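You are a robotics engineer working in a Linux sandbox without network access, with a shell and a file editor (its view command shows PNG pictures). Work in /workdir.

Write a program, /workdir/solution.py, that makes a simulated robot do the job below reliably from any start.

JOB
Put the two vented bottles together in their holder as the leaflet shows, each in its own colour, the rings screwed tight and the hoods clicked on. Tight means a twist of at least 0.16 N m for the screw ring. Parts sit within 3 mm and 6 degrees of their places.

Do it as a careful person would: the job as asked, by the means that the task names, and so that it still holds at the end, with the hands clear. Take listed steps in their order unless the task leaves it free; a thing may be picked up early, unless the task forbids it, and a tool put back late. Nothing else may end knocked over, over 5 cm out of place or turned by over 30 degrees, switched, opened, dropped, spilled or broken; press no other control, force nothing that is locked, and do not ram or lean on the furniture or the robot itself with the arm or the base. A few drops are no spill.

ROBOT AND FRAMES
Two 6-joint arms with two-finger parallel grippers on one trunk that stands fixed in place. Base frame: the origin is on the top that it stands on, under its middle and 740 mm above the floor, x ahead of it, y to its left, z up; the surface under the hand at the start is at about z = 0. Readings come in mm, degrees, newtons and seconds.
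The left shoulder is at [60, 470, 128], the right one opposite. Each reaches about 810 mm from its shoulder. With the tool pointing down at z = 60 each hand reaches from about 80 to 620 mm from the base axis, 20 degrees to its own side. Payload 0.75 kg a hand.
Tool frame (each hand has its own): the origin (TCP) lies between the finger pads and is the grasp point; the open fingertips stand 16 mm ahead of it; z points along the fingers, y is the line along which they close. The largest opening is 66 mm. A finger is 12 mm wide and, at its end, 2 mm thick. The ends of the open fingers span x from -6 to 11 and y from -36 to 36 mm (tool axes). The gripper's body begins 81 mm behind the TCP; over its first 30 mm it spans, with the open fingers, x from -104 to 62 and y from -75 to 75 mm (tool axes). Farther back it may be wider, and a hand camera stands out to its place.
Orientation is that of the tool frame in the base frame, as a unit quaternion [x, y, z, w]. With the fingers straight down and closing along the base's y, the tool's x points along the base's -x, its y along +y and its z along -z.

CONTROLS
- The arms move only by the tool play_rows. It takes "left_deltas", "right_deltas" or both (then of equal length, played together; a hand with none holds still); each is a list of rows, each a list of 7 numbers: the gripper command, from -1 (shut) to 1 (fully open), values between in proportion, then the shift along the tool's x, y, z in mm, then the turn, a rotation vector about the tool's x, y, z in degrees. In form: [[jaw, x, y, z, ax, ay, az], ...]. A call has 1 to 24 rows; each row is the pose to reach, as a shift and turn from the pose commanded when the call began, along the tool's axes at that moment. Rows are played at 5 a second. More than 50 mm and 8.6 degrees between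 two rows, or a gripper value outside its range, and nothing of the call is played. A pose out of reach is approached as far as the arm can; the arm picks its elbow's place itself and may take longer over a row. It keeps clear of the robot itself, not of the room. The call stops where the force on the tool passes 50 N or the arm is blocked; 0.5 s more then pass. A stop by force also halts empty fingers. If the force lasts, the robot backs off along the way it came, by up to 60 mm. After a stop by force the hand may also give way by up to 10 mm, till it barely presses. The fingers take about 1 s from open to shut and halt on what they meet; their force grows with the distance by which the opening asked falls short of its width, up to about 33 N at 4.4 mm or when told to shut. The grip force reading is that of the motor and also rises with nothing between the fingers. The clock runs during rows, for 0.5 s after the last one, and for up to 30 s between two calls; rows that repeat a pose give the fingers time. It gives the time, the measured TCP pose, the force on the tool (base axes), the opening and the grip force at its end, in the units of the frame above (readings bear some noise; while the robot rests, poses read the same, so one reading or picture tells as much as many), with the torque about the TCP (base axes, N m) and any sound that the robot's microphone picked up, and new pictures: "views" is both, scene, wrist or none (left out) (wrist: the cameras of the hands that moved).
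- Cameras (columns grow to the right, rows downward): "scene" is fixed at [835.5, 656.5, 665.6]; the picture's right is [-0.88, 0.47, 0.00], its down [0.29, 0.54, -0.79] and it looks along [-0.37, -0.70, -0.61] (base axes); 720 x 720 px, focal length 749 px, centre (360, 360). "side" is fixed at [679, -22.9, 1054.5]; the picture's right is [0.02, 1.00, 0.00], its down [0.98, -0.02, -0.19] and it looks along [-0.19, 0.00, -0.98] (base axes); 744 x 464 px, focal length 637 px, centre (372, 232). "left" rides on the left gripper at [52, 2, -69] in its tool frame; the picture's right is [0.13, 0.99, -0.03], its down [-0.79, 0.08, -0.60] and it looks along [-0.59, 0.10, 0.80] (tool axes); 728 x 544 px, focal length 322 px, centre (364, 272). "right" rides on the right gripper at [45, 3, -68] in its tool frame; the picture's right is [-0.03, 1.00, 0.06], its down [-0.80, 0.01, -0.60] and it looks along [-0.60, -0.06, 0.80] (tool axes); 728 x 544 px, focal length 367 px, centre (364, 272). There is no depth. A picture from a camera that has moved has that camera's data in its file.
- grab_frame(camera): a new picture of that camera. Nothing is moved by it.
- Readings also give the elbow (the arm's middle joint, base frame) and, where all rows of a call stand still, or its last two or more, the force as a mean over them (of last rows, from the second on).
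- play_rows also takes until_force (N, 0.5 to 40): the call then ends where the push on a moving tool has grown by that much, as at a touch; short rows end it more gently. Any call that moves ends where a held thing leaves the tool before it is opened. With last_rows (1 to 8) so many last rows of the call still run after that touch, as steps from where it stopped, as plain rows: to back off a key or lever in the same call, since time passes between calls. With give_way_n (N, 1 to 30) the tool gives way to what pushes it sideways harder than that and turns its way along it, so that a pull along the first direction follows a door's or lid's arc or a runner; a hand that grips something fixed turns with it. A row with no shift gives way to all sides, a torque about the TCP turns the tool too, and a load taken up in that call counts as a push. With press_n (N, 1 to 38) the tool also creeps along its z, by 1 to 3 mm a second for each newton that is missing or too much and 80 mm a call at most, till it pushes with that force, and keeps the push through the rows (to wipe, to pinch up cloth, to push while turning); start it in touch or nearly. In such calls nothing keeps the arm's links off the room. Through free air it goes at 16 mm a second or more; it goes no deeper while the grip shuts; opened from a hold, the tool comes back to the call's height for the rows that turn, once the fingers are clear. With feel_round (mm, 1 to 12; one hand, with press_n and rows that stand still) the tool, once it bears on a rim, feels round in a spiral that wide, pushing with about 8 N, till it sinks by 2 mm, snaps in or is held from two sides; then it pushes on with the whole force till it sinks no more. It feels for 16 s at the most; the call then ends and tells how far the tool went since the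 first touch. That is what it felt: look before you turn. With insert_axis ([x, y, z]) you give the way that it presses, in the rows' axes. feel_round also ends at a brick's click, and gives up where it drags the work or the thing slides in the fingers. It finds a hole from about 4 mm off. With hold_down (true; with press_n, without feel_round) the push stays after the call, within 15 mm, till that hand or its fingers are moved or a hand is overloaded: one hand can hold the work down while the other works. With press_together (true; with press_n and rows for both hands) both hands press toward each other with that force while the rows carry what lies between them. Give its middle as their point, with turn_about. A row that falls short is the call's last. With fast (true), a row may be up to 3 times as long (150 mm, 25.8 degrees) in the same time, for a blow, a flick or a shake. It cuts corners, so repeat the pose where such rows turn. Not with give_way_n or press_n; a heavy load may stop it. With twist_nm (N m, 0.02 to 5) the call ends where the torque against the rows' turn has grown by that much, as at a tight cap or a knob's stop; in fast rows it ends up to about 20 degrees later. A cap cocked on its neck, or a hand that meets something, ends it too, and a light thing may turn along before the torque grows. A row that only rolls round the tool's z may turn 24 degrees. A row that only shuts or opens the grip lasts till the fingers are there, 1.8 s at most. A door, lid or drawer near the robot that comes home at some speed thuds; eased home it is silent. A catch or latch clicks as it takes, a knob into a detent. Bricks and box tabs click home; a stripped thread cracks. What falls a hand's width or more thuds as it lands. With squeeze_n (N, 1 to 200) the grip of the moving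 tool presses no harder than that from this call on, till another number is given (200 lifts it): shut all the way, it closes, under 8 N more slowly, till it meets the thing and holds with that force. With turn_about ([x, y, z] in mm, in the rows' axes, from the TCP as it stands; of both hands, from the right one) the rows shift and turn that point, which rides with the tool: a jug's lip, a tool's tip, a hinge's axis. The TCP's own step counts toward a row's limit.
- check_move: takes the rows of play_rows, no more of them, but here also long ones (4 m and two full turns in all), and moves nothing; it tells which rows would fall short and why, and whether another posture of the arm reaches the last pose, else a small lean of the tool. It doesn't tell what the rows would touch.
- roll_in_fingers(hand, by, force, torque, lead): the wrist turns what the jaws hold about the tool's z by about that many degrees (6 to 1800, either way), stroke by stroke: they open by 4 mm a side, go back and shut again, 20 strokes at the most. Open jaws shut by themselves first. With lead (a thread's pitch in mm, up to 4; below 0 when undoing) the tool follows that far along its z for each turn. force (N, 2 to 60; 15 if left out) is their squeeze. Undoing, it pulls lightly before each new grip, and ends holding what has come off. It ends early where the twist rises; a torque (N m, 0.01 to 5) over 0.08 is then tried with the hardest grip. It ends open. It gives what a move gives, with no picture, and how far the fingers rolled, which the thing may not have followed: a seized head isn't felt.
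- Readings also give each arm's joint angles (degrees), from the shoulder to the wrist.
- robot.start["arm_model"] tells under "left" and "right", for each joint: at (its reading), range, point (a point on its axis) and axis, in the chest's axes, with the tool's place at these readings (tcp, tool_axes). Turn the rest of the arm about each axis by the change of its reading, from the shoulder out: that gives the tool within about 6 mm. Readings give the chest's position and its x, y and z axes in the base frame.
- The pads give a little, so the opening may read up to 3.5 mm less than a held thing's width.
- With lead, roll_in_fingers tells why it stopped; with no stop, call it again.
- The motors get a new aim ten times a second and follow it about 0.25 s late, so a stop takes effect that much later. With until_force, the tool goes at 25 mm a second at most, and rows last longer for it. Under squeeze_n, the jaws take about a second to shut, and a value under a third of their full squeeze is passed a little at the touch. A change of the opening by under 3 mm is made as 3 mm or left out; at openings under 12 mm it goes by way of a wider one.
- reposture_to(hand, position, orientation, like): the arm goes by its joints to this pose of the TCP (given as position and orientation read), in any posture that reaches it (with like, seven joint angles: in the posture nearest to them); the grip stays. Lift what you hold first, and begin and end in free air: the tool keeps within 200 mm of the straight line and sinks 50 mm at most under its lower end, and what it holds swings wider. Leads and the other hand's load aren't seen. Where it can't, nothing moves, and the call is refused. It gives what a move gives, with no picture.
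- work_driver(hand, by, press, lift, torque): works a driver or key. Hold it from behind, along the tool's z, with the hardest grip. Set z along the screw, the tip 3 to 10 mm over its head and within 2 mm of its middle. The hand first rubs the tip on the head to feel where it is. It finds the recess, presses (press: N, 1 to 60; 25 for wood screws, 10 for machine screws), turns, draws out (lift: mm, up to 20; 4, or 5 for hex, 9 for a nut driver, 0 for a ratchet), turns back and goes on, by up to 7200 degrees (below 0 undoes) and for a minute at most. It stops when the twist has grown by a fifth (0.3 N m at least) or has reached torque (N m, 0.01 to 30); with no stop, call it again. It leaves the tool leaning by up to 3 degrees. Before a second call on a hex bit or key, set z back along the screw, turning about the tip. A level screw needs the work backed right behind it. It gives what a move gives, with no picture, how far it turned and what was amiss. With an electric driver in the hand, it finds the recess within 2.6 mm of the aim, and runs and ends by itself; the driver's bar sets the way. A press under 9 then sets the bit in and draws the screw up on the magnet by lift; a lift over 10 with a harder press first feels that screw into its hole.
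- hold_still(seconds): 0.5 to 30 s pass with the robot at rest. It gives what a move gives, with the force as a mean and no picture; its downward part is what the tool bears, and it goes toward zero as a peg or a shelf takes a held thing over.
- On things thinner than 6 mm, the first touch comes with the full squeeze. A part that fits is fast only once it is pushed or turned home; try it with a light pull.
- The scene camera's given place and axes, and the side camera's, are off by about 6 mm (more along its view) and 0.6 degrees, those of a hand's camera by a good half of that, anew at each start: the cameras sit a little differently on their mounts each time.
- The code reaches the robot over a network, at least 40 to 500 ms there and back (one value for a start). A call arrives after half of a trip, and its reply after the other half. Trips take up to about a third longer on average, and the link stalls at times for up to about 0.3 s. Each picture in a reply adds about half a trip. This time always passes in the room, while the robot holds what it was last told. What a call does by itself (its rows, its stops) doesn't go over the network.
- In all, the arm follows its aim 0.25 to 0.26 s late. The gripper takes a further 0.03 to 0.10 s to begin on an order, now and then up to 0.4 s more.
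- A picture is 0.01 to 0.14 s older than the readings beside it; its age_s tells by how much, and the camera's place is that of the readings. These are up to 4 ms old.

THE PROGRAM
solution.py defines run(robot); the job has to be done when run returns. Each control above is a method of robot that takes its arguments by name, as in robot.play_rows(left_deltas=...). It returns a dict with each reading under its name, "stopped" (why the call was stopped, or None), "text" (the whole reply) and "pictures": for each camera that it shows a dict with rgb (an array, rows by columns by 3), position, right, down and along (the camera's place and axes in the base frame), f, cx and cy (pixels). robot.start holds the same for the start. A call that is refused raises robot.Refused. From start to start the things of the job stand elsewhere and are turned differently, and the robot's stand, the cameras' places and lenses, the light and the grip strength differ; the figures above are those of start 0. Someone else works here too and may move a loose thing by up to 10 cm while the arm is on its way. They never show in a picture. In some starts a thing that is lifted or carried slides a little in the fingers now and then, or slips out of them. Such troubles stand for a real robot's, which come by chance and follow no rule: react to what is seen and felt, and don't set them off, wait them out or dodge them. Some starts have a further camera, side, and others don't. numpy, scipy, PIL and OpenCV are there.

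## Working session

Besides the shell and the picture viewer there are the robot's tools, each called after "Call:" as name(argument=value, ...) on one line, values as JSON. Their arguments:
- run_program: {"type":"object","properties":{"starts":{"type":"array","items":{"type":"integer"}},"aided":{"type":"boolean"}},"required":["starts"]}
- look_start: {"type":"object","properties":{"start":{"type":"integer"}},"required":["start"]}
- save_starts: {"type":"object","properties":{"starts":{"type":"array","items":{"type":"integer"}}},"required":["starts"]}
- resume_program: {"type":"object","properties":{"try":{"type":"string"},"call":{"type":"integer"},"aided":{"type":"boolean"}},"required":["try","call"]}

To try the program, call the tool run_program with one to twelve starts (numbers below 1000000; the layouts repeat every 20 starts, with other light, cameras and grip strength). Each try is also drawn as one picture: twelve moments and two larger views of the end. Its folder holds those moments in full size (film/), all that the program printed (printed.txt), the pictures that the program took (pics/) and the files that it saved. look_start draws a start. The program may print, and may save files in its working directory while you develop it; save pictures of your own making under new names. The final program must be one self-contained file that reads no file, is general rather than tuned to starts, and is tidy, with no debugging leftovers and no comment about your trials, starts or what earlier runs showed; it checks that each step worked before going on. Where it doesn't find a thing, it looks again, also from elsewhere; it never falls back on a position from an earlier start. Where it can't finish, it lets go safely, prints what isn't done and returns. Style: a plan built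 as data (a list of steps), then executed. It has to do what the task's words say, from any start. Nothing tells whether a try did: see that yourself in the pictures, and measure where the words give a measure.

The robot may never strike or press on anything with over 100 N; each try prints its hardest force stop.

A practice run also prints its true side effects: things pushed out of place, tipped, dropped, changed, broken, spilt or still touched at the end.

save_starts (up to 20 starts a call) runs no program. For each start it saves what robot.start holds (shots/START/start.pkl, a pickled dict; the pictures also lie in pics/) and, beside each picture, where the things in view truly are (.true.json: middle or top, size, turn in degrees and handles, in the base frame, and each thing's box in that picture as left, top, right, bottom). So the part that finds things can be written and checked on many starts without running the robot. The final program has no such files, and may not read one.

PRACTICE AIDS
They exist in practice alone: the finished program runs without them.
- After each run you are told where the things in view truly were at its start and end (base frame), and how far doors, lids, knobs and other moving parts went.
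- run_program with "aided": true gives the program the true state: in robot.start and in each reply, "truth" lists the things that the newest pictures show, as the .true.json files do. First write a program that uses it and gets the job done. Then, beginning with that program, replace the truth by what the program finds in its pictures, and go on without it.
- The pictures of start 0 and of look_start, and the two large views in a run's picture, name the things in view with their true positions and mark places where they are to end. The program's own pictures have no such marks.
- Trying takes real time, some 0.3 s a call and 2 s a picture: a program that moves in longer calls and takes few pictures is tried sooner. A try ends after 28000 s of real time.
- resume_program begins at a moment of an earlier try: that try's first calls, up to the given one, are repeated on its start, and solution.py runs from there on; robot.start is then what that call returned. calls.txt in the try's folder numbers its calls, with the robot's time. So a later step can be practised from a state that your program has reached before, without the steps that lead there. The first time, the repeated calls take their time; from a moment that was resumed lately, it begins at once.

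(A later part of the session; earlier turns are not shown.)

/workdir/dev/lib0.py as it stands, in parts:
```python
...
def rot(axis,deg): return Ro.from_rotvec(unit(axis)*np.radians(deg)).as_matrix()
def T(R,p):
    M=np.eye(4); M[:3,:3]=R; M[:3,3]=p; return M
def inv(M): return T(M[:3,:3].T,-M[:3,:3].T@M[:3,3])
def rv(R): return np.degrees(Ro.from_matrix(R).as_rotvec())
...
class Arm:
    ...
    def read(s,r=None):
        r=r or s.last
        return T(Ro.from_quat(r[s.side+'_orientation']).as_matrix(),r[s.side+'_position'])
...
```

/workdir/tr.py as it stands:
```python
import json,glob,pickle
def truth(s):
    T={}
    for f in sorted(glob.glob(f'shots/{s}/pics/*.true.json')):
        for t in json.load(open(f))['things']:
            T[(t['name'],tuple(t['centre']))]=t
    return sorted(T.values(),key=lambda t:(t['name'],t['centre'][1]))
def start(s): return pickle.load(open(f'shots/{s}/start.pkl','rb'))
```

```bash
cd /workdir; grep -v "^<" runs/003_start0/printed.txt | cut -c1-140 | head -29; python3 -c "
import pickle
for s in (0,10):
  log=pickle.load(open(f'runs/003_start{s}/log.pkl','rb'))
  for i,(n,k,side,r) in enumerate(log):
    ex=[l for l in r['text'].split('\n') if not l.startswith(('left_','right_','chest','t:','left joints','right joints'))]
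    if ex: print(s,i,side,ex)
  for i in (0,1,2,3,4): print(log[i][0],log[i][3]['left_position'],log[i][3]['right_position'])
"
```

```text
left [405. 268. 280.] err [ 0.1  2.4 -7.4] [0.6 1.1 0. ] [30.0, 9.6, 0.0, 69.2, 0.1, 102.5, 29.9] [-5.7, 4.4, -4.3] 9.1
left [405. 268. 200.] err [ 2.   0.9 -9.3] [0.7 1.3 0.2] [30.1, 9.3, 0.0, 85.3, 0.1, 86.9, 30.2] [5.5, -2.8, 1.9] 10.9
left [465. 318. 200.] err [-3.6 -1.6 -8. ] [0.5 1.3 0.1] [20.9, 14.9, 0.0, 77.2, -0.1, 89.2, 21.0] [-7.3, 1.9, -3.0] 12.8
left [465. 218. 200.] err [-2.9  1.7 -7.3] [ 0.7  1.1 -0.1] [31.8, 24.6, 0.0, 62.4, 0.1, 94.4, 31.7] [-5.8, 4.4, -3.2] 14.9
left [405. 268. 200.] err [ -0.2  -2.9 -11. ] [ 0.7  1.3 -0.7] [30.7, 9.3, 0.0, 85.6, 0.0, 86.6, 74.9] [4.9, -4.1, 2.2] 17.5
left [405. 268. 200.] err [ -0.8  -2.1 -10.9] [ 0.9  1.5 -0.6] [30.6, 9.3, 0.0, 85.6, 0.0, 86.8, 120.0] [3.6, -2.0, -0.4] 20.2
left [405. 268. 200.] err [ -0.7  -0.8 -10.6] [1.  1.3 0.3] [30.5, 9.2, 0.0, 85.7, -0.2, 86.8, -14.2] [2.0, -1.9, -0.5] 25.4
left [405. 268. 200.] err [ -0.5  -1.3 -10.7] [ 0.9  1.4 -0. ] [30.5, 9.2, 0.0, 85.7, -0.1, 86.7, -59.5] [1.8, -1.8, 0.4] 28.0
left [405. 268. 200.] err [ -0.5  -1.2 -10.7] [0.9 1.4 0. ] [30.5, 9.2, 0.0, 85.7, -0.1, 86.7, -119.5] [1.7, -1.5, 0.3] 31.0
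left [355. 288. 200.] err [ 0.6  1.5 -7.8] [ 0.6  1.1 -0. ] [33.3, -16.5, 0.0, 117.5, -4.1, 55.6, 9.7] [4.3, -1.7, 1.2] 36.1
left [315. 308. 180.] err [ 0.1  3.4 -4.9] [0.9 0.9 0.2] [38.0, -34.8, 0.0, 142.1, -18.3, 31.0, 25.1] [3.5, -1.5, 2.3] 38.0
left [475. 238. 200.] err [ -4.5  -1.4 -10.7] [ 0.8  0.4 -0.3] [29.2, 44.4, 0.0, 31.0, 1.1, 125.3, 4.4] [-11.0, 5.6, -3.7] 41.2
left [425. 268. 140.] err [ -4.    0.2 -13.9] [0.6 1.2 0. ] [29.2, 13.7, 0.0, 91.7, 0.0, 75.9, 4.1] [6.8, -4.0, 0.3] 43.1
left [338. 127. 250.] err [-4.6  4.  -9.7] [0.7 0.4 0.4] [51.2, 16.4, 0.0, 65.8, -0.1, 98.7, 0.6] [-5.1, 5.8, -3.2] 45.7
left [338. 127. 150.] err [-2.9  1.  -5.3] [ 0.1 -0.   0.1] [51.3, 17.0, 0.0, 83.2, -0.1, 80.0, 0.4] [1.0, -1.3, 2.0] 47.8
left [370.  88. 150.] err [ -2.2   0.9 -16.2] [1.5 0.7 0.1] [51.3, 15.4, 0.0, 89.8, -0.5, 56.5, 0.4] [5.1, -5.3, 0.8] 49.6
left [382.  72. 100.] err [-3.9  1.9 -5.3] [ 0.5  0.1 -0.1] [51.3, 20.4, 0.0, 90.1, -0.5, 50.0, 0.4] [0.1, 0.6, 2.1] 51.3
left [382.  72. 100.] err [ -4.4   1.6 -16.7] [ 1.5  1.  -0.3] [51.4, 17.4, 0.0, 99.8, -0.4, 34.6, 0.4] [5.1, -5.3, -1.2] 52.9
left [382.  72. 100.] err [ -4.1   2.8 -17.8] [1.5 0.7 0.1] [51.4, 17.3, 0.0, 100.3, -0.9, 34.0, -89.1] [2.9, -5.0, -0.8] 56.7
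left [382.  72. 100.] err [ -4.4   2.4 -17.7] [1.4 0.9 0.1] [51.4, 17.3, 0.0, 100.3, -0.6, 34.0, -169.3] [1.8, -3.4, -1.1] 60.3
left [363.  96. 130.] err [ -4.5   1.  -15.2] [ 1.1  1.  -0.1] [51.4, 5.4, 0.0, 117.2, -0.9, 13.8, -168.9] [3.0, -4.9, -0.5] 62.1
left [363.  96. 150.] err [ -4.5   0.5 -15.7] [ 1.2  0.5 -0.3] [51.5, 2.6, 0.0, 125.9, 1.8, -7.3, -172.0] [3.3, -4.5, -1.8] 64.0
left [363.  96. 200.] err [ -5.1   4.4 -68. ] [ 16.4 -56.2 -56.3] [51.5, 2.3, 0.0, 125.9, 8.8, -5.5, -175.8] [0.0, -1.3, -3.1] 65.0
left [338. 127. 250.] err [  21.8  -26.1 -113.1] [  42.5  -68.8 -144.2] [51.5, 1.8, 0.0, 125.9, 12.8, -6.0, -176.2] [4.0, -2.5, -1.5] 66.0
right [ 446. -282.  280.] err [-0.3 -1.7 -7.9] [-0.6  1.3  0.3] [25.7, 16.4, 0.0, 59.5, 0.0, 105.5, 25.4] [-7.8, -3.9, -5.2] 69.9
right [ 446. -282.  200.] err [  2.3  -0.5 -10.5] [-0.8  1.6  0.1] [25.8, 15.5, 0.0, 76.9, 0.0, 89.4, 25.6] [8.1, 3.5, 1.8] 71.8
right [ 506. -332.  200.] err [-3.5  0.1 -8.3] [-0.3  1.3 -0.1] [17.3, 22.2, 0.0, 66.3, 0.0, 93.0, 17.3] [-8.4, -2.6, -4.1] 73.6
right [ 506. -232.  200.] err [-1.7 -2.9 -9.8] [-0.7  1.3  0.3] [27.8, 32.2, 0.0, 50.2, 0.0, 99.0, 27.5] [-10.2, -5.1, -3.9] 75.7
right [ 446. -282.  200.] err [  0.6   2.1 -13.9] [-0.6  1.6  0.6] [26.1, 15.3, 0.0, 77.7, 0.2, 88.6, 70.4] [7.2, 3.4, 1.8] 78.3
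0 27 left ['left hand out of reach, approached as far as the arm can: row 1 (row 1: joint 6 at its end (1 is at the shoulder); short by 2.0 mm and 3.0 degrees)']
0 28 left ['left hand out of reach, approached as far as the arm can: row 1 (row 1: joint 6 at its end (1 is at the shoulder); short by 3.0 mm and 3.0 degrees)']
0 29 left ['left hand out of reach, approached as far as the arm can: row 1 (row 1: joint 6 at its end (1 is at the shoulder); short by 11.0 mm and 2.0 degrees)']
0 41 right ['right hand out of reach, approached as far as the arm can: row 10 (row 10: joint 5 at its end (1 is at the shoulder); short by 15.0 mm and 5.0 degrees)']
0 51 right ["right hand out of reach, approached as far as the arm can: row 2 (row 2: the arm can't take that pose from this posture; short by 8.0 mm and 7.0 degrees)"]
start [298.3, 191.2, 260.9] [339.4, -88.7, 208.5]
play_rows [296.8, 193.0, 299.0] [339.1, -88.0, 208.7]
reposture_to [352.4, 468.8, 294.2] [339.1, -87.9, 208.7]
play_rows [352.3, 468.7, 293.9] [338.7, -90.4, 301.2]
reposture_to [352.3, 468.6, 293.9] [353.2, -468.6, 294.6]
10 1 left ['left hand out of reach, approached as far as the arm can: row 4 (row 4: joint 5 at its end (1 is at the shoulder); short by 16.0 mm and 0.0 degrees)']
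10 16 left ['left hand out of reach, approached as far as the arm can: row 10 (row 10: joint 5 at its end (1 is at the shoulder); short by 11.0 mm and 4.0 degrees)']
10 26 left ["left hand out of reach, approached as far as the arm can: row 2 (row 2: the arm can't take that pose from this posture; short by 5.0 mm and 4.0 degrees)"]
10 33 right ['right hand out of reach, approached as far as the arm can: row 3 (row 3: the arm is stretched; short by 8.0 mm and 0.0 degrees)']
10 41 right ['right hand out of reach, approached as far as the arm can: row 9 (row 9: the arm is stretched; short by 13.0 mm and 5.0 degrees)']
10 50 right ["right hand out of reach, approached as far as the arm can: row 2 (row 2: the arm can't take that pose from this posture; short by 5.0 mm and 2.0 degrees)"]
10 51 right ["right hand out of reach, approached as far as the arm can: row 1 (row 1: the arm can't take that pose from this posture; short by 5.0 mm and 4.0 degrees)"]
start [344.6, 71.3, 202.3] [362.0, -279.5, 231.7]
play_rows [344.3, 72.4, 285.8] [362.0, -279.6, 231.7]
reposture_to [352.8, 468.2, 294.9] [362.0, -279.6, 231.8]
play_rows [352.7, 468.3, 294.6] [360.3, -279.7, 300.2]
reposture_to [352.6, 468.3, 294.6] [352.7, -468.5, 294.5]
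```

```bash
cd /workdir
python3 -c "
import pickle,cv2,numpy as np
log=pickle.load(open('runs/003_start0/log.pkl','rb'))
l5=pickle.load(open('runs/003_start10/log.pkl','rb'))
ims=[log[i][3]['pictures'][log[i][2]]['rgb'][:,:,::-1] for i in (17,22)]+[l5[i][3]['pictures'][l5[i][2]]['rgb'][:,:,::-1] for i in (15,40)]
ims=[cv2.resize(i[:330],None,fx=1.35,fy=1.35,interpolation=cv2.INTER_CUBIC) for i in ims]
cv2.imwrite('v/a.png',np.vstack([np.hstack(ims[:2]),np.hstack(ims[2:])]))"
```

```text
(no output)
```

View /workdir/v/a.png

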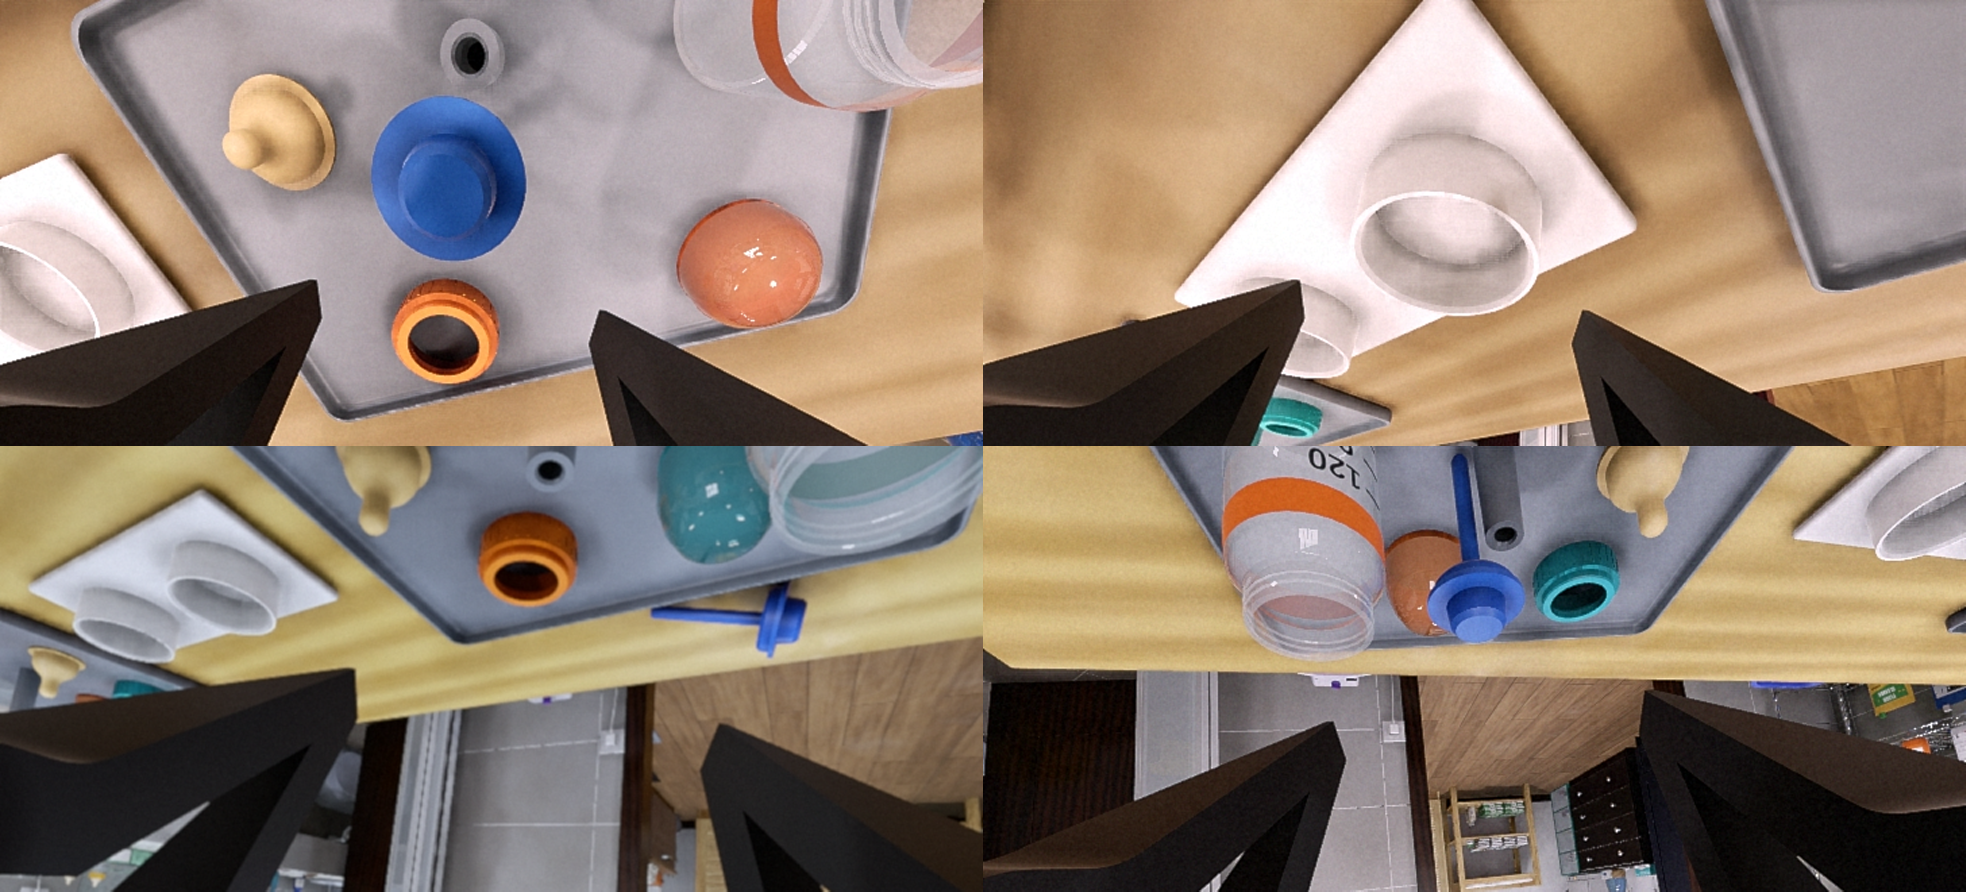

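```bash
cd /workdir; cat > dev/boxfit.py <<'E'
import sys; sys.path.insert(0,'dev'); sys.path.insert(0,'.')
from lib0 import *
from scipy.optimize import least_squares
PROF={'vented bottle':[(25,0),(27,3),(27,76),(22,85),(21,99)],
'vent tube':[(3.5,0),(3.5,66),(17,66),(21,72),(21,74),(11,74),(11,86)],
'latex teat':[(21,0),(21,2.5),(16.5,3),(15,12),(6,25),(5.5,35),(4,38.5),(0,40)],
'screw ring':[(26.5,0),(26.5,14),(23,15),(23,21)],
'bottle hood':[(25.5,0),(25.5,8),(24,18),(20,28),(14,35),(7,39),(0,40)]}
def pts(t,s):
    n=t['name']; c=np.array(t['centre'])
    if n in PROF and t['tilt']<2:
        a=np.linspace(0,2*np.pi,48,endpoint=False); P=np.array(PROF[n])*s
        return np.concatenate([np.c_[r*np.cos(a),r*np.sin(a),0*a+z-P[-1,1]/2] for r,z in P])+c
    if 'holder' in n:
        P=np.array([[x*104,y*47,z-16] for x in(-1,1) for y in(-1,1) for z in (0,7)])
        a=np.linspace(0,2*np.pi,48,endpoint=False)
        P=np.concatenate([P]+[np.c_[x+31.5*np.cos(a),31.5*np.sin(a),0*a+16] for x in(-55,55)])*s
        return P@rot(Z,t['yaw']).T+c
def cam(p): return T(np.array([p['right'],p['down'],p['along']]).T,p['position'])
def ortho(M):
    u,_,v=np.linalg.svd(M[:3,:3]); return T(u@v,M[:3,3])
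def fit(p,things,s):
    C=ortho(cam(p)); O=[(pts(t,s),np.array(t['box'],float)) for t in things if pts(t,s) is not None]
    def mk(x): return T(Ro.from_rotvec(np.radians(x[:3])).as_matrix()@C[:3,:3],C[:3,3]+x[3:])
    def res(x):
        M=mk(x); out=[]
        for P,b in O:
            q=(P-M[:3,3])@M[:3,:3]; uv=q[:,:2]/np.maximum(q[:,2:],1)*p['f']+[p['cx'],p['cy']]
            e=np.r_[uv.min(0),uv.max(0)]-b-[0,0,1,1]
            if b[0]<=0 or b[1]<=0 or b[2]>=727 or b[3]>=543: continue
            out+=list(e)
        return np.r_[out,x[:3]/10,x[3:]/30]
    x=np.zeros(6)
    for fs in (10,3,1): x=least_squares(res,x,loss='cauchy',f_scale=fs).x
    r=res(x)[:-6]
    return mk(x),C,(abs(r)<1.5).sum(),len(r)
if __name__=='__main__':
  for st in sys.argv[1:]:
    log=pickle.load(open(f'runs/003_start{st}/log.pkl','rb'))
    s=[t for t in log[0][3]['truth'] if 'holder' in t['name']][0]['size'][0]/210
    for i,(n,k,side,r) in enumerate(log):
        if list(r['pictures'])!=[side]: continue
        if 'box' not in r['truth'][0]: print(r['truth'][0]); break
        M,C,g,m=fit(r['pictures'][side],r['truth'],s)
        if g<12: continue
        Rd=T(Ro.from_quat(r[side+'_orientation']).as_matrix(),r[side+'_position'])
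        Tt=M@inv(C)@Rd
        q=r[side+'_joint angles']; A=rot(Z,q[0]*(-1 if side=='left' else 1))
        print(i,side[0],f'{g}/{m}','dp',(A.T@(Tt[:3,3]-Rd[:3,3])).round(1),'dr',(A.T@rv(Tt[:3,:3]@Rd[:3,:3].T)).round(1),np.delete(q,2).round())
E
python3 dev/boxfit.py 0
```

```text
{'name': 'twin bottle holder', 'centre': [401.0, -3.0, 16.0], 'size': [210.0, 96.0, 32.0], 'yaw': 92.0, 'tilt': 0, 'foot_top_z': [0.0, 32.0]}
```

```bash
cd /workdir; cat > dev/b2.py <<'E'
from boxfit import *
from tr import *
for st in range(20):
    r=start(st); s=[t for t in truth(st) if 'holder' in t['name']][0]['size'][0]/210
    for side in ('left','right'):
        th=json.load(open(f'shots/{st}/pics/000_{side}.true.json'))['things']
        M,C,g,m=fit(r['pictures'][side],th,s)
        if g<14: continue
        Rd=T(Ro.from_quat(r[side+'_orientation']).as_matrix(),r[side+'_position'])
        Tt=M@inv(C)@Rd
        q=r[side+'_joint angles']; A=rot(Z,q[0]*(-1 if side=='left' else 1))
        print(st,side[0],f'{g}/{m}','dp',(A.T@(Tt[:3,3]-Rd[:3,3])).round(0),'dr',(A.T@rv(Tt[:3,:3]@Rd[:3,:3].T)).round(1),(inv(Rd)@C)[:3,3].round(0))
E
python3 dev/b2.py
```

```text
Traceback (most recent call last):
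  File "/workdir/dev/b2.py", line 7, in <module>
    M,C,g,m=fit(r['pictures'][side],th,s)
            ~~~^^^^^^^^^^^^^^^^^^^^^^^^^^
  File "/workdir/dev/boxfit.py", line 23, in fit
    C=ortho(cam(p)); O=[(pts(t,s),np.array(t['box'],float)) for t in things if pts(t,s) is not None]
                                           ~^^^^^^^
KeyError: 'box'
```

```bash
cd /workdir; sed -i "s/for t in things if pts(t,s) is not None\]/for t in things if 'box' in t and pts(t,s) is not None]/" dev/boxfit.py; python3 dev/b2.py
```

```text
0 l 18/20 dp [-2. -9.  4.] dr [-4.3 -0.3  0.5] [ 52.   3. -69.]
1 l 17/20 dp [-1. -7.  2.] dr [-6.6 -2.1  3.6] [ 49.  -3. -75.]
1 r 21/24 dp [-4. -1.  2.] dr [-2.4  0.5 -2.7] [ 52.  -1. -69.]
2 r 21/24 dp [-4. -4.  2.] dr [ 0.1  0.1 -1. ] [ 47.   9. -73.]
3 r 23/28 dp [-8. -4. -8.] dr [4.  1.6 3.7] [ 55.   2. -71.]
4 l 20/28 dp [-4. -6.  2.] dr [ 1.   0.7 -2.2] [ 45.  -7. -71.]
6 l 14/16 dp [ 4. -7. -4.] dr [-1.3 -1.   2.9] [ 52.   0. -70.]
7 l 14/16 dp [-4. -4. -5.] dr [-0.   3.4  1.1] [ 54.  -8. -73.]
7 r 15/20 dp [ 3. -6.  3.] dr [0.5 2.1 1.5] [ 46.   8. -70.]
8 r 22/24 dp [ 3.  0. -3.] dr [-4.  -0.9 -1.4] [ 54.   2. -72.]
9 r 27/28 dp [-5. -8. -1.] dr [0.7 1.4 0. ] [ 56.  10. -72.]
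10 r 18/20 dp [ -1. -12.   3.] dr [ 1.   1.7 -3.2] [ 48.   8. -69.]
11 l 14/20 dp [3. 1. 3.] dr [-0.8  1.   4.6] [ 51.  -8. -74.]
12 l 16/20 dp [ -2. -11.   2.] dr [-2.1 -0.9  1.9] [ 55.  -3. -71.]
14 r 14/16 dp [-5. -3. -6.] dr [0.6 0.1 2.8] [ 57.   9. -72.]
15 r 18/20 dp [-2.  0.  5.] dr [ 0.9  0.8 -2.6] [ 53.   4. -70.]
16 l 15/16 dp [-11.   5.  -5.] dr [ 2.   0.9 -0.6] [ 44.   0. -69.]
16 r 18/20 dp [  5. -12. -12.] dr [-1.8 -0.7  2.5] [ 48.   6. -69.]
17 l 16/24 dp [ 2. -7. -7.] dr [ 2.3  0.4 -2.5] [ 54.   3. -72.]
17 r 14/20 dp [-1.  5.  3.] dr [ 4.3  1.  -7.5] [ 53.  10. -69.]
19 r 19/20 dp [-1.  2.  4.] dr [-0.7 -0.4 -0.4] [ 49.   0. -73.]
```

```bash
cd /workdir; cat > dev/b3.py <<'E'
from boxfit import *
from tr import *
import cv2
rows={}
for st in range(20):
    r=start(st)
    for c in ('left','right'):
        th=json.load(open(f'shots/{st}/pics/000_{c}.true.json'))['things']
        im=r['pictures'][c]['rgb'][:,:,::-1]
        for t in th:
            if 'box' not in t or t['name'] in('leaflet','bottle parts tray'): continue
            b=t['box']; cx,cy=(b[0]+b[2])//2,(b[1]+b[3])//2; h=int(max(b[2]-b[0],b[3]-b[1])*.65)
            if min(b[2]-b[0],b[3]-b[1])<35: continue
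            rows.setdefault(t['name'],[]).append(cv2.resize(cv2.getRectSubPix(im.copy(),(2*h,2*h),(cx,cy)),(96,96),interpolation=cv2.INTER_AREA))
out=[]
for n,l in rows.items():
    l=l[:36]; l+=[np.zeros((96,96,3),np.uint8)]*(-len(l)%18)
    out+=[np.hstack(l[i:i+18]) for i in range(0,len(l),18)]
cv2.imwrite('v/a.png',np.vstack(out))
E
python3 dev/b3.py
```

```text
(no output)
```

View /workdir/v/a.png

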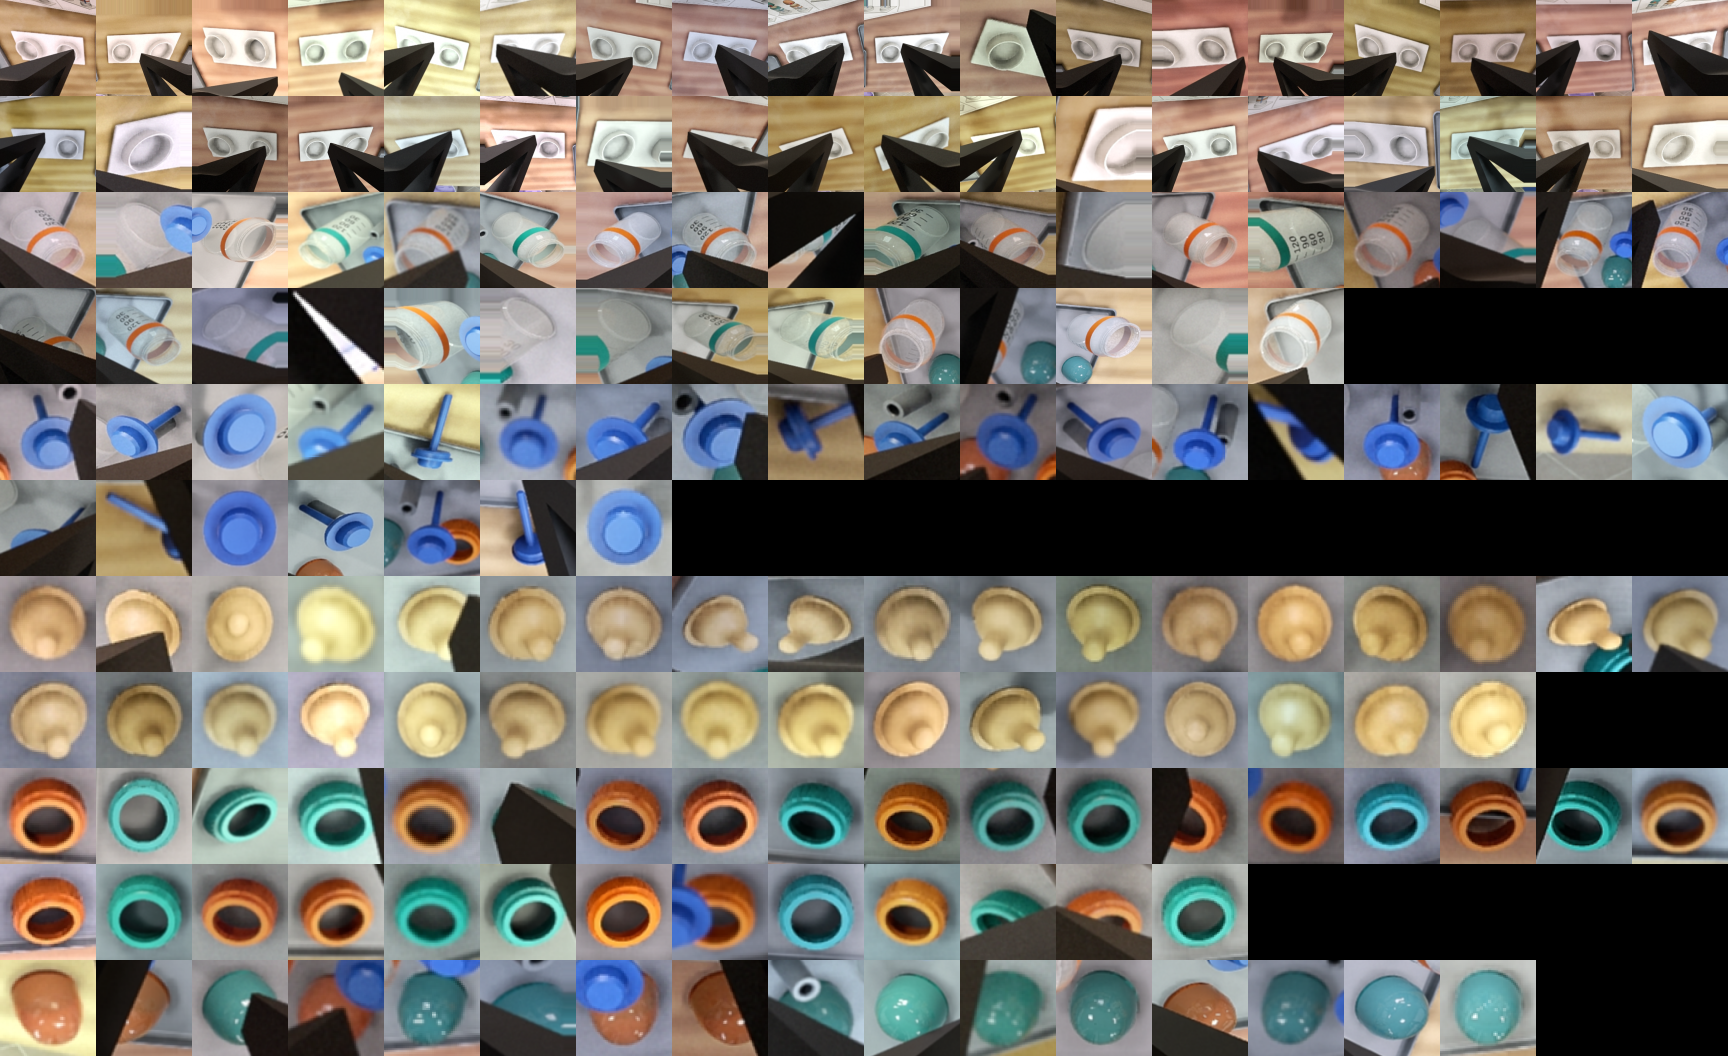

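```bash
cd /workdir; mkdir -p src; cat > src/00_head.py <<'E'
"""Puts two vented bottles together in their holder.

Lengths are in mm and angles in degrees. Poses are 4 x 4 matrices in the base frame.
"""
import itertools
from dataclasses import dataclass, field

import cv2
import numpy as np
from scipy.spatial.transform import Rotation

# ---------------------------------------------------------------- geometry

X, Y, Z = np.eye(3)
norm = np.linalg.norm


def unit(v):
    v = np.asarray(v, float)
    return v / max(norm(v), 1e-9)


def pose(rotation=np.eye(3), position=(0, 0, 0)):
    m = np.eye(4)
    m[:3, :3], m[:3, 3] = rotation, position
    return m


def shift(v):
    return pose(position=v)


def rot(vector):
    """The rotation matrix of a rotation vector."""
    x, y, z = np.radians(vector)
    angle = max((x * x + y * y + z * z) ** 0.5, 1e-12)
    k = np.array([[0, -z, y], [z, 0, -x], [-y, x, 0]]) / angle
    return np.eye(3) + np.sin(angle) * k + (1 - np.cos(angle)) * (k @ k)


def rotvec(m):
    return np.degrees(Rotation.from_matrix(m[:3, :3]).as_rotvec())


def turn(vector, about=(0, 0, 0)):
    r = rot(vector)
    return pose(r, about - r @ np.asarray(about, float))


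def inv(m):
    return pose(m[:3, :3].T, -m[:3, :3].T @ m[:3, 3])


def apply(m, points):
    return np.asarray(points) @ m[:3, :3].T + m[:3, 3]


def angle_between(a, b):
    return float(np.degrees(np.arccos(np.clip(unit(a) @ unit(b), -1, 1))))


def swing(a, b):
    """The shortest rotation vector that takes direction a to direction b."""
    axis = np.cross(a, b)
    return angle_between(a, b) * unit(axis if norm(axis) > 1e-9 else np.cross(a, X + 0.1 * Y))


def heading(degrees):
    return rot(Z * degrees) @ X


def nudged(m, step):
    """A pose shifted by step[:3] and turned by step[3:] about its own origin, in base axes."""
    return pose(rot(step[3:]) @ m[:3, :3], m[:3, 3] + step[:3])


def gap(a, b):
    """The step that nudges pose a into pose b."""
    return np.r_[b[:3, 3] - a[:3, 3], rotvec(b[:3, :3] @ a[:3, :3].T)]


def squared_up(m):
    u, _, v = np.linalg.svd(m[:3, :3])
    return pose(u @ v, m[:3, 3])

E
cat > src/10_kin.py <<'E'

# ---------------------------------------------------------------- kinematics

class Chain:
    """A six-joint arm with a ball wrist. Its angles are zero with the arm stretched along x."""

    AXES = (Z, Y, Y, X, Y, X)
    TOOL = pose(np.array([-Z, Y, X]).T)

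    def __init__(self, model, chest):
        real = [i for i, (low, high) in enumerate(model["range"]) if high > low]
        points = np.array(model["point"])[real] + chest
        tool = squared_up(pose(np.array(model["tool_axes"]).T, np.array(model["tcp"]) + chest))
        self.real, self.shoulder = real, points[1]
        self.upper, self.fore = norm(points[2] - points[1]), norm(points[4] - points[2])
        self.hand = norm(tool[:3, 3] - points[4])
        self.links = (0, self.upper, self.fore, 0, 0, self.hand)
        angles = self.solve(tool)
        self.sign = np.sign([(frame[:3, :3] @ axis) @ told for frame, axis, told
                             in zip(self.frames(angles), self.AXES, np.array(model["axis"])[real])])
        self.zero = angles - self.sign * np.array(model["at"])[real]
        self.low, self.high = np.sort(np.array(model["range"])[real].T * self.sign + self.zero, 0)

    def from_reading(self, reading):
        return np.array(reading)[self.real] * self.sign + self.zero

    def frames(self, angles):
        """The frame at the far end of each link."""
        frame, frames = shift(self.shoulder), []
        for axis, angle, length in zip(self.AXES, angles, self.links):
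            r = rot(axis * angle)
            frame = frame @ pose(r, r[:, 0] * length)
            frames.append(frame)
        return frames

    def tool(self, angles):
        return self.frames(angles)[-1] @ self.TOOL

    def solve(self, tool):
        """The angles that give this tool pose with the elbow up, or None if it is too far."""
        wrist = tool[:3, 3] - self.hand * tool[:3, 2] - self.shoulder
        cosine = (wrist @ wrist - self.upper ** 2 - self.fore ** 2) / (2 * self.upper * self.fore)
        if abs(cosine) >= 1:
            return None
        waist, elbow = np.arctan2(wrist[1], wrist[0]), np.arccos(cosine)
        lift = (np.arctan2(-wrist[2], np.hypot(*wrist[:2]))
                - np.arctan2(self.fore * np.sin(elbow), self.upper + self.fore * cosine))
        forearm = rot(Z * np.degrees(waist)) @ rot(Y * np.degrees(lift + elbow))
        r = forearm.T @ tool[:3, :3] @ self.TOOL[:3, :3].T
        return np.degrees([waist, lift, elbow, np.arctan2(r[1, 0], -r[2, 0]),
                           np.arccos(np.clip(r[0, 0], -1, 1)), np.arctan2(r[0, 1], r[0, 2])])

E
cat > dev/prof.py <<'E'
import sys,pickle; sys.path.insert(0,'.')
for f in ('00_head','10_kin'): exec(open(f'/workdir/src/{f}.py').read())
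PROF={'bottle':[[(24,0),(27,3),(27,72),(26,78),(21,86)],[(21.5,86),(21.5,99)]],
'band':[[(27,60),(27,70)]],
'vent':[[(3.2,0),(3.2,66)],[(15,67),(17,72)],[(21,72),(21,74)],[(11,74),(11,84),(10,86)]],
'teat':[[(21,0),(21,2.5)],[(16.5,2.5),(16,9),(13,16),(6,22)],[(5,22),(5.5,34),(4,38.5),(0.5,40)]],
'ring':[[(26.5,0),(26.5,14)],[(23,14),(23,21)]],
'hood':[[(25.5,0),(25.5,8),(24.5,16),(22.5,23),(19,30),(14,35),(7,39),(0.5,40)]],
'well':[[(31.5,7),(31.5,32)]],'plate':[[(3,0),(3,7)]],'tray':[[(12,0),(14,10)]]}
EXTRA={'wx':55.,'px':102.,'py':45.,'tx':126.,'ty':86.}
A=np.linspace(0,2*np.pi,48,endpoint=False)+1e-3; CS=np.c_[np.cos(A),np.sin(A)]
def lathe(p,off=0): return np.concatenate([np.c_[CS*r+off,np.full(48,z)] for r,z in p])
def pieces(kind,P,E):
    if kind=='holder': return [lathe(P['plate'][0],np.sign(CS)*[E['px'],E['py']])]+[lathe(P['well'][0],np.array([x*E['wx'],0])) for x in(-1,1)]
    if kind=='tray': return [lathe(P['tray'][0],np.sign(CS)*[E['tx'],E['ty']])]
    return [lathe(p) for p in P[kind]]
class V:
    def __init__(s,p):
        s.C0=squared_up(pose(np.array([p['right'],p['down'],p['along']]).T,p['position'])); s.C=s.C0.copy(); s.f=p['f']; s.c=np.array([p['cx'],p['cy']])-.5; s.rgb=p['rgb']
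    def proj(s,P):
        q=(P-s.C[:3,3])@s.C[:3,:3]; return q[:,:2]/np.maximum(q[:,2:],5)*s.f+s.c,q[:,2]
def hull(v,W):
    uv,d=v.proj(W)
    if d.min()<20: return None
    a=cv2.convexHull(uv.astype(np.float32),returnPoints=False)[:,0]; b=np.roll(a,-1); seg=uv[b]-uv[a]; L=norm(seg,axis=1)+1e-9
    n=np.c_[seg[:,1],-seg[:,0]]/L[:,None]
    return a,b,L,n,(n*uv[a]).sum(1)
def contour(v,kind,M,pcs,sp=4):
    out=[];H=[hull(v,apply(M,p)) for p in pcs]; base=0
    if any(h is None for h in H): return None
    allp=np.concatenate(pcs)
    if kind=='band':
        W=apply(M,allp); uv,_=v.proj(W); c=apply(inv(M),v.C[:3,3]); k=np.where(((c-allp[:48])[:,:2]*CS).sum(1)/norm(c-allp[:48],axis=1)>.15)[0]
        a=np.r_[k,k+48]; nx=np.r_[(k+1)%48,(k+1)%48+48]; pv=np.r_[(k-1)%48,(k-1)%48+48]; t=uv[nx]-uv[pv]; n=np.c_[t[:,1],-t[:,0]]/norm(t,axis=1)[:,None]
        n*=np.sign((n*(uv[a]-uv[(a+48)%96])).sum(1))[:,None]
        return a,a,np.zeros(len(a)),n,[]
    for i,(p,(a,b,L,n,_)) in enumerate(zip(pcs,H)):
        cum=np.r_[0,np.cumsum(L)]; t=np.arange(sp/2,cum[-1],max(sp,cum[-1]/200)); k=np.searchsorted(cum,t)-1; w=(t-cum[k])/L[k]
        uv,_=v.proj(apply(M,p[a[k]]*(1-w[:,None])+p[b[k]]*w[:,None])); ok=np.ones(len(t),bool)
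        for j,h in enumerate(H):
            if j!=i and not(kind=='holder' and j==0): ok&=(uv@h[3].T-h[4]).max(1)>1
        if kind=='holder' and i: ok&=(a[k]>=48)|(b[k]>=48)
        out.append((a[k][ok]+base,b[k][ok]+base,w[ok],n[k][ok])); base+=len(p)
    return [np.concatenate(x) for x in zip(*out)]+[H]
def colour(kind,rgb):
    h,s,val=np.moveaxis(cv2.cvtColor(rgb.astype(np.float32)/255,cv2.COLOR_RGB2HSV),-1,0)
    ramp=lambda x,a,b:np.clip((x-a)/(b-a),0,1); near=lambda c,w:ramp(abs((h-c+180)%360-180),w+10,w)
    lit=ramp(val,.08,.16)
    if kind=='vent': return near(224,15)*ramp(s,.3,.45)*lit
    if kind=='teat': return near(42,18)*ramp(s,.15,.28)*ramp(val,.2,.3)
    if kind in('ring','hood','band'): return np.maximum(near(172,22)*ramp(s,.22,.38),near(20,14)*ramp(s,.35,.5))*lit
    return ramp(s,.33,.2)*ramp(val,.15,.25)
def measure(v,kind,uv,n,L):
    t=np.arange(-L-4,L+4.1,.5); tg=np.c_[-n[:,1],n[:,0]]; im=v.rgb.astype(np.float32)
    c=sum(cv2.remap(im,(uv[:,None]+n[:,None]*t[:,None]+tg[:,None]*k).astype(np.float32),None,cv2.INTER_LINEAR) for k in(-1,0,1))/3
    m=colour(kind,c); i=np.arange(8,len(t)-8)
    G=np.zeros(m.shape); G[:,2:-2]=norm(c[:,4:]-c[:,:-4],axis=2); g=G[:,i]
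    dark=(c.max(2)<60)&(np.ptp(c,axis=2)<22)
    sc=np.sqrt(g)*(m[:,i-4]+m[:,i-6])/2*(1-.7*(m[:,i+5]+m[:,i+7])/2)*np.exp(-.5*(t[i]/L)**2)*((g>=G[:,i-1])&(g>=G[:,i+1]))*~dark[:,i+8]
    k=sc.argmax(1); r=np.arange(len(k)); a,b,d=G[r,i[k]-1],G[r,i[k]],G[r,i[k]+1]
    return t[i[k]]+.25*(a-d)/np.minimum(a-2*b+d,-1e-6),np.clip(sc[r,k]/4,0,1)*(b>8)
KIND={'vented bottle':'bottle','vent tube':'vent','latex teat':'teat','screw ring':'ring','bottle hood':'hood','twin bottle holder':'holder','bottle parts tray':'tray'}
HT={'bottle':99,'vent':85.6,'teat':40,'ring':21,'hood':40,'holder':32,'tray':49}
def load(path):
    log=pickle.load(open(path,'rb')); tr={(t['name'],t['centre'][1]>0):t for e in log[::-1] for t in e[3].get('truth',[]) if t['name'] in KIND}.values()
    s=[t for t in tr if 'tray' in t['name']][0]['size'][0]/280
    z0=np.mean([t['centre'][2]-HT[KIND[t['name']]]*s/2-(0 if KIND[t['name']] in('tray','holder') else 4*s) for t in tr if t['tilt']<1])
    O=[]
    for t in tr:
        k=KIND[t['name']]
        if t['tilt']>1: continue
        O.append([k,pose(rot(Z*t['yaw']),[*t['centre'][:2],z0+(0 if k in('tray','holder') else 4*s)])])
    Vs=[]
    for i,(n,k,side,r) in enumerate(log):
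        if list(r['pictures'])==[side]:
            v=V(r['pictures'][side]); v.side=side; v.i=i; v.q=r[side+'_joint angles']; v.read=pose(Rotation.from_quat(r[side+'_orientation']).as_matrix(),r[side+'_position']); Vs.append(v)
    return s,O,Vs,log[0][3]['arm_model']
def coarse(v,O,s):
    maps={k:cv2.GaussianBlur(colour(k,v.rgb[::2,::2]),(0,0),3) for k in('vent','teat','ring')}; maps['hood']=maps['ring']; maps['tray']=maps['holder']=cv2.GaussianBlur(colour('tray',v.rgb[::2,::2]),(0,0),3)
    S=[]
    for k,M in O:
        if k not in maps: continue
        pc=[p*s for p in pieces(k,PROF,EXTRA)]; c=contour(v,k,M,pc,12)
        if c is None or not len(c[0]): continue
        p=np.concatenate(pc); S.append((k,apply(M,p[c[0]]*(1-c[2][:,None])+p[c[1]]*c[2][:,None]),c[3]))
    C=v.C.copy(); tcp=v.read[:3,3]
    def sc(x):
        v.C=shift(x[:3])@turn(x[3:],tcp)@C; tot=0
        for k,P,n in S:
            uv,_=v.proj(P); f=lambda u:cv2.remap(maps[k],(u[None]/2).astype(np.float32),None,cv2.INTER_LINEAR,borderMode=cv2.BORDER_REPLICATE).sum()
            tot+=(f(uv-7*n)-f(uv+7*n))*(.4 if k in('tray','holder') else 1)
        return tot
    rng=np.random.default_rng(0); x=np.zeros(6); b=sc(x)
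    for sg in (1,.5,.25,.1):
        for _ in range(120):
            y=x+rng.normal(size=6)*sg*[5,5,5,3,3,3]; c=sc(y)
            if c>b and abs(y[:3]).max()<18 and abs(y[3:]).max()<9: x,b=y,c
    sc(x)
def flat(P,E): return np.r_[[x for k in P for p in P[k] for rz in p for x in rz],list(E.values())]
def unflat(x):
    it=iter(x); return {k:[[(next(it),next(it)) for _ in p] for p in PROF[k]] for k in PROF},{k:next(it) for k in EXTRA}
if __name__=='__main__':
    D=[load(f'runs/003_start{s}/log.pkl') for s in (0,5,10)]
    for s,O,Vs,_ in D:
        for v in Vs: coarse(v,O,s)
    x0=flat(PROF,EXTRA); x=x0.copy(); NP=len(x); kinds=['bottle','band','vent','teat','ring','hood','holder','tray']
    B={k:np.stack([np.concatenate(pieces(k,*unflat(x0+e)))-np.concatenate(pieces(k,*unflat(x0))) for e in np.eye(NP)],-1) for k in kinds}
    O0=[[M.copy() for k,M in d[1]] for d in D]
    for it,L in enumerate((10,8,6,5,4,3,3,3,3,3)):
        N=NP+sum(3*len(d[1])+6*len(d[2]) for d in D); Hs=np.zeros((N,N)); g=np.zeros(N); at=NP
        w0=1e4 if it<2 else 1; Hs[:NP,:NP]+=np.eye(NP)*w0; g[:NP]-=(x-x0)*w0; RS={k:[] for k in kinds}
        for (s,O,Vs,_),o0 in zip(D,O0):
            pc={k:[p*s for p in pieces(k,*unflat(x))] for k in kinds}; oa=at; at+=3*len(O)
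            for j,(k,M) in enumerate(O):
                ix=np.arange(oa+3*j,oa+3*j+3); Hs[ix,ix]+=100; g[ix]-=100*gap(o0[j],M)[[0,1,5]]
            for v in Vs:
                cs=[(j,kk,M,contour(v,kk,M,pc[kk])) for j,(k,M) in enumerate(O) for kk in ([k,'band'] if k=='bottle' else [k])]
                vi=np.arange(at,at+6); at+=6; Hs[vi,vi]+=.3; v.pts=[]; v.H=np.zeros((6,6))
                for j,k,M,c in cs:
                    if c is None or not len(c[0]): continue
                    a,b,w,n,_=c; p=np.concatenate(pc[k]); W=apply(M,p[a]*(1-w[:,None])+p[b]*w[:,None]); uv,d=v.proj(W)
                    ok=(uv>8).all(1)&(uv<[720,536]).all(1)
                    for j2,k2,M2,c2 in cs:
                        if j2!=j and c2 is not None and k2 not in('tray','holder'):
                            for h in c2[4]: ok&=(uv@h[3].T-h[4]).max(1)>2
                    if ok.sum()<5: continue
                    a,b,w,n,W,uv,d=[z[ok] for z in(a,b,w,n,W,uv,d)]
                    r,wt=measure(v,k,uv,n,L); wt=wt/(1+(r/(L/4))**2)**2*{'tray':.3,'bottle':.3}.get(k,1)
                    G=(np.c_[n*v.f,-(n*(uv-v.c)).sum(1)]/d[:,None])@v.C[:3,:3].T
                    Jp=np.einsum('ni,nip->np',G@M[:3,:3]*s,B[k][a]*(1-w[:,None,None])+B[k][b]*w[:,None,None])
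                    J=np.c_[Jp,G[:,:2],np.radians(np.cross(W-M[:3,3],G))[:,2],-G,-np.radians(np.cross(W-v.C[:3,3],G))]
                    ix=np.r_[np.arange(NP),oa+3*j+np.arange(3),vi]; h=J.T@(J*wt[:,None]); Hs[np.ix_(ix,ix)]+=h; g[ix]+=J.T@(r*wt); v.H+=h[-6:,-6:]
                    RS[k]+=list(r[wt>0]); v.pts.append((uv,r,wt))
        dx=np.linalg.solve(Hs,g); x+=dx[:NP]; at=NP
        for s,O,Vs,_ in D:
            for o in O: o[1]=nudged(o[1],np.r_[dx[at:at+2],0,0,0,dx[at+2]]); at+=3
            for v in Vs: v.C=nudged(v.C,dx[at:at+6]); at+=6
        print(L,{k:round(float(np.median(np.abs(r))),2) for k,r in RS.items()})
    P,E=unflat(x.round(1).tolist())
    for k in P: print(k,P[k])
    print(E)
    pickle.dump([(s,O,[v.__dict__ for v in Vs],m) for s,O,Vs,m in D],open('dev/prof.pkl','wb'))
E
time python3 dev/prof.py
```

```text
10 {'bottle': 3.14, 'band': 4.15, 'vent': 1.61, 'teat': 1.22, 'ring': 1.1, 'hood': 1.55, 'holder': 1.96, 'tray': 1.9}
8 {'bottle': 2.0, 'band': 3.19, 'vent': 0.66, 'teat': 0.69, 'ring': 0.54, 'hood': 1.13, 'holder': 1.13, 'tray': 1.24}
6 {'bottle': 1.56, 'band': 2.64, 'vent': 0.45, 'teat': 0.55, 'ring': 0.41, 'hood': 0.99, 'holder': 0.76, 'tray': 1.02}
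5 {'bottle': 1.06, 'band': 1.19, 'vent': 0.23, 'teat': 0.29, 'ring': 0.27, 'hood': 0.64, 'holder': 0.41, 'tray': 0.79}
4 {'bottle': 0.79, 'band': 0.44, 'vent': 0.17, 'teat': 0.18, 'ring': 0.22, 'hood': 0.51, 'holder': 0.27, 'tray': 0.6}
3 {'bottle': 0.59, 'band': 0.2, 'vent': 0.15, 'teat': 0.16, 'ring': 0.19, 'hood': 0.45, 'holder': 0.21, 'tray': 0.53}
3 {'bottle': 0.54, 'band': 0.15, 'vent': 0.14, 'teat': 0.15, 'ring': 0.18, 'hood': 0.43, 'holder': 0.19, 'tray': 0.53}
3 {'bottle': 0.52, 'band': 0.14, 'vent': 0.14, 'teat': 0.14, 'ring': 0.18, 'hood': 0.42, 'holder': 0.18, 'tray': 0.53}
3 {'bottle': 0.49, 'band': 0.13, 'vent': 0.14, 'teat': 0.14, 'ring': 0.17, 'hood': 0.41, 'holder': 0.17, 'tray': 0.53}
3 {'bottle': 0.48, 'band': 0.12, 'vent': 0.14, 'teat': 0.14, 'ring': 0.17, 'hood': 0.4, 'holder': 0.17, 'tray': 0.53}
bottle [[(23.8, 0.5), (26.7, 1.9), (27.1, 72.5), (26.5, 77.5), (21.1, 86.1)], [(22.0, 86.0), (21.2, 97.6)]]
band [[(26.9, 63.5), (27.0, 75.0)]]
vent [[(3.7, -0.3), (3.8, 66.0)], [(15.6, 65.7), (17.0, 72.0)], [(20.9, 70.4), (21.0, 72.9)], [(11.3, 74.0), (10.9, 82.9), (9.5, 84.3)]]
teat [[(21.1, 0.9), (20.7, 1.6)], [(16.7, 2.5), (16.5, 10.2), (13.8, 14.7), (6.1, 22.1)], [(6.1, 22.0), (6.1, 34.7), (4.2, 37.4), (0.1, 39.2)]]
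ring [[(26.2, -1.6), (26.4, 14.2)], [(23.0, 14.0), (22.5, 19.3)]]
hood [[(25.7, -1.5), (24.8, 8.0), (24.1, 16.0), (23.0, 22.3), (18.4, 33.0), (14.9, 36.0), (7.1, 39.2), (0.5, 40.0)]]
well [[(30.7, 7.0), (30.5, 31.6)]]
plate [[(3.3, 2.5), (3.3, 6.1)]]
tray [[(12.3, 2.4), (13.3, 10.4)]]
{'wx': 57.1, 'px': 101.6, 'py': 44.5, 'tx': 126.8, 'ty': 86.9}
real	0m36.008s
user	0m57.252s
sys	0m0.615s
```

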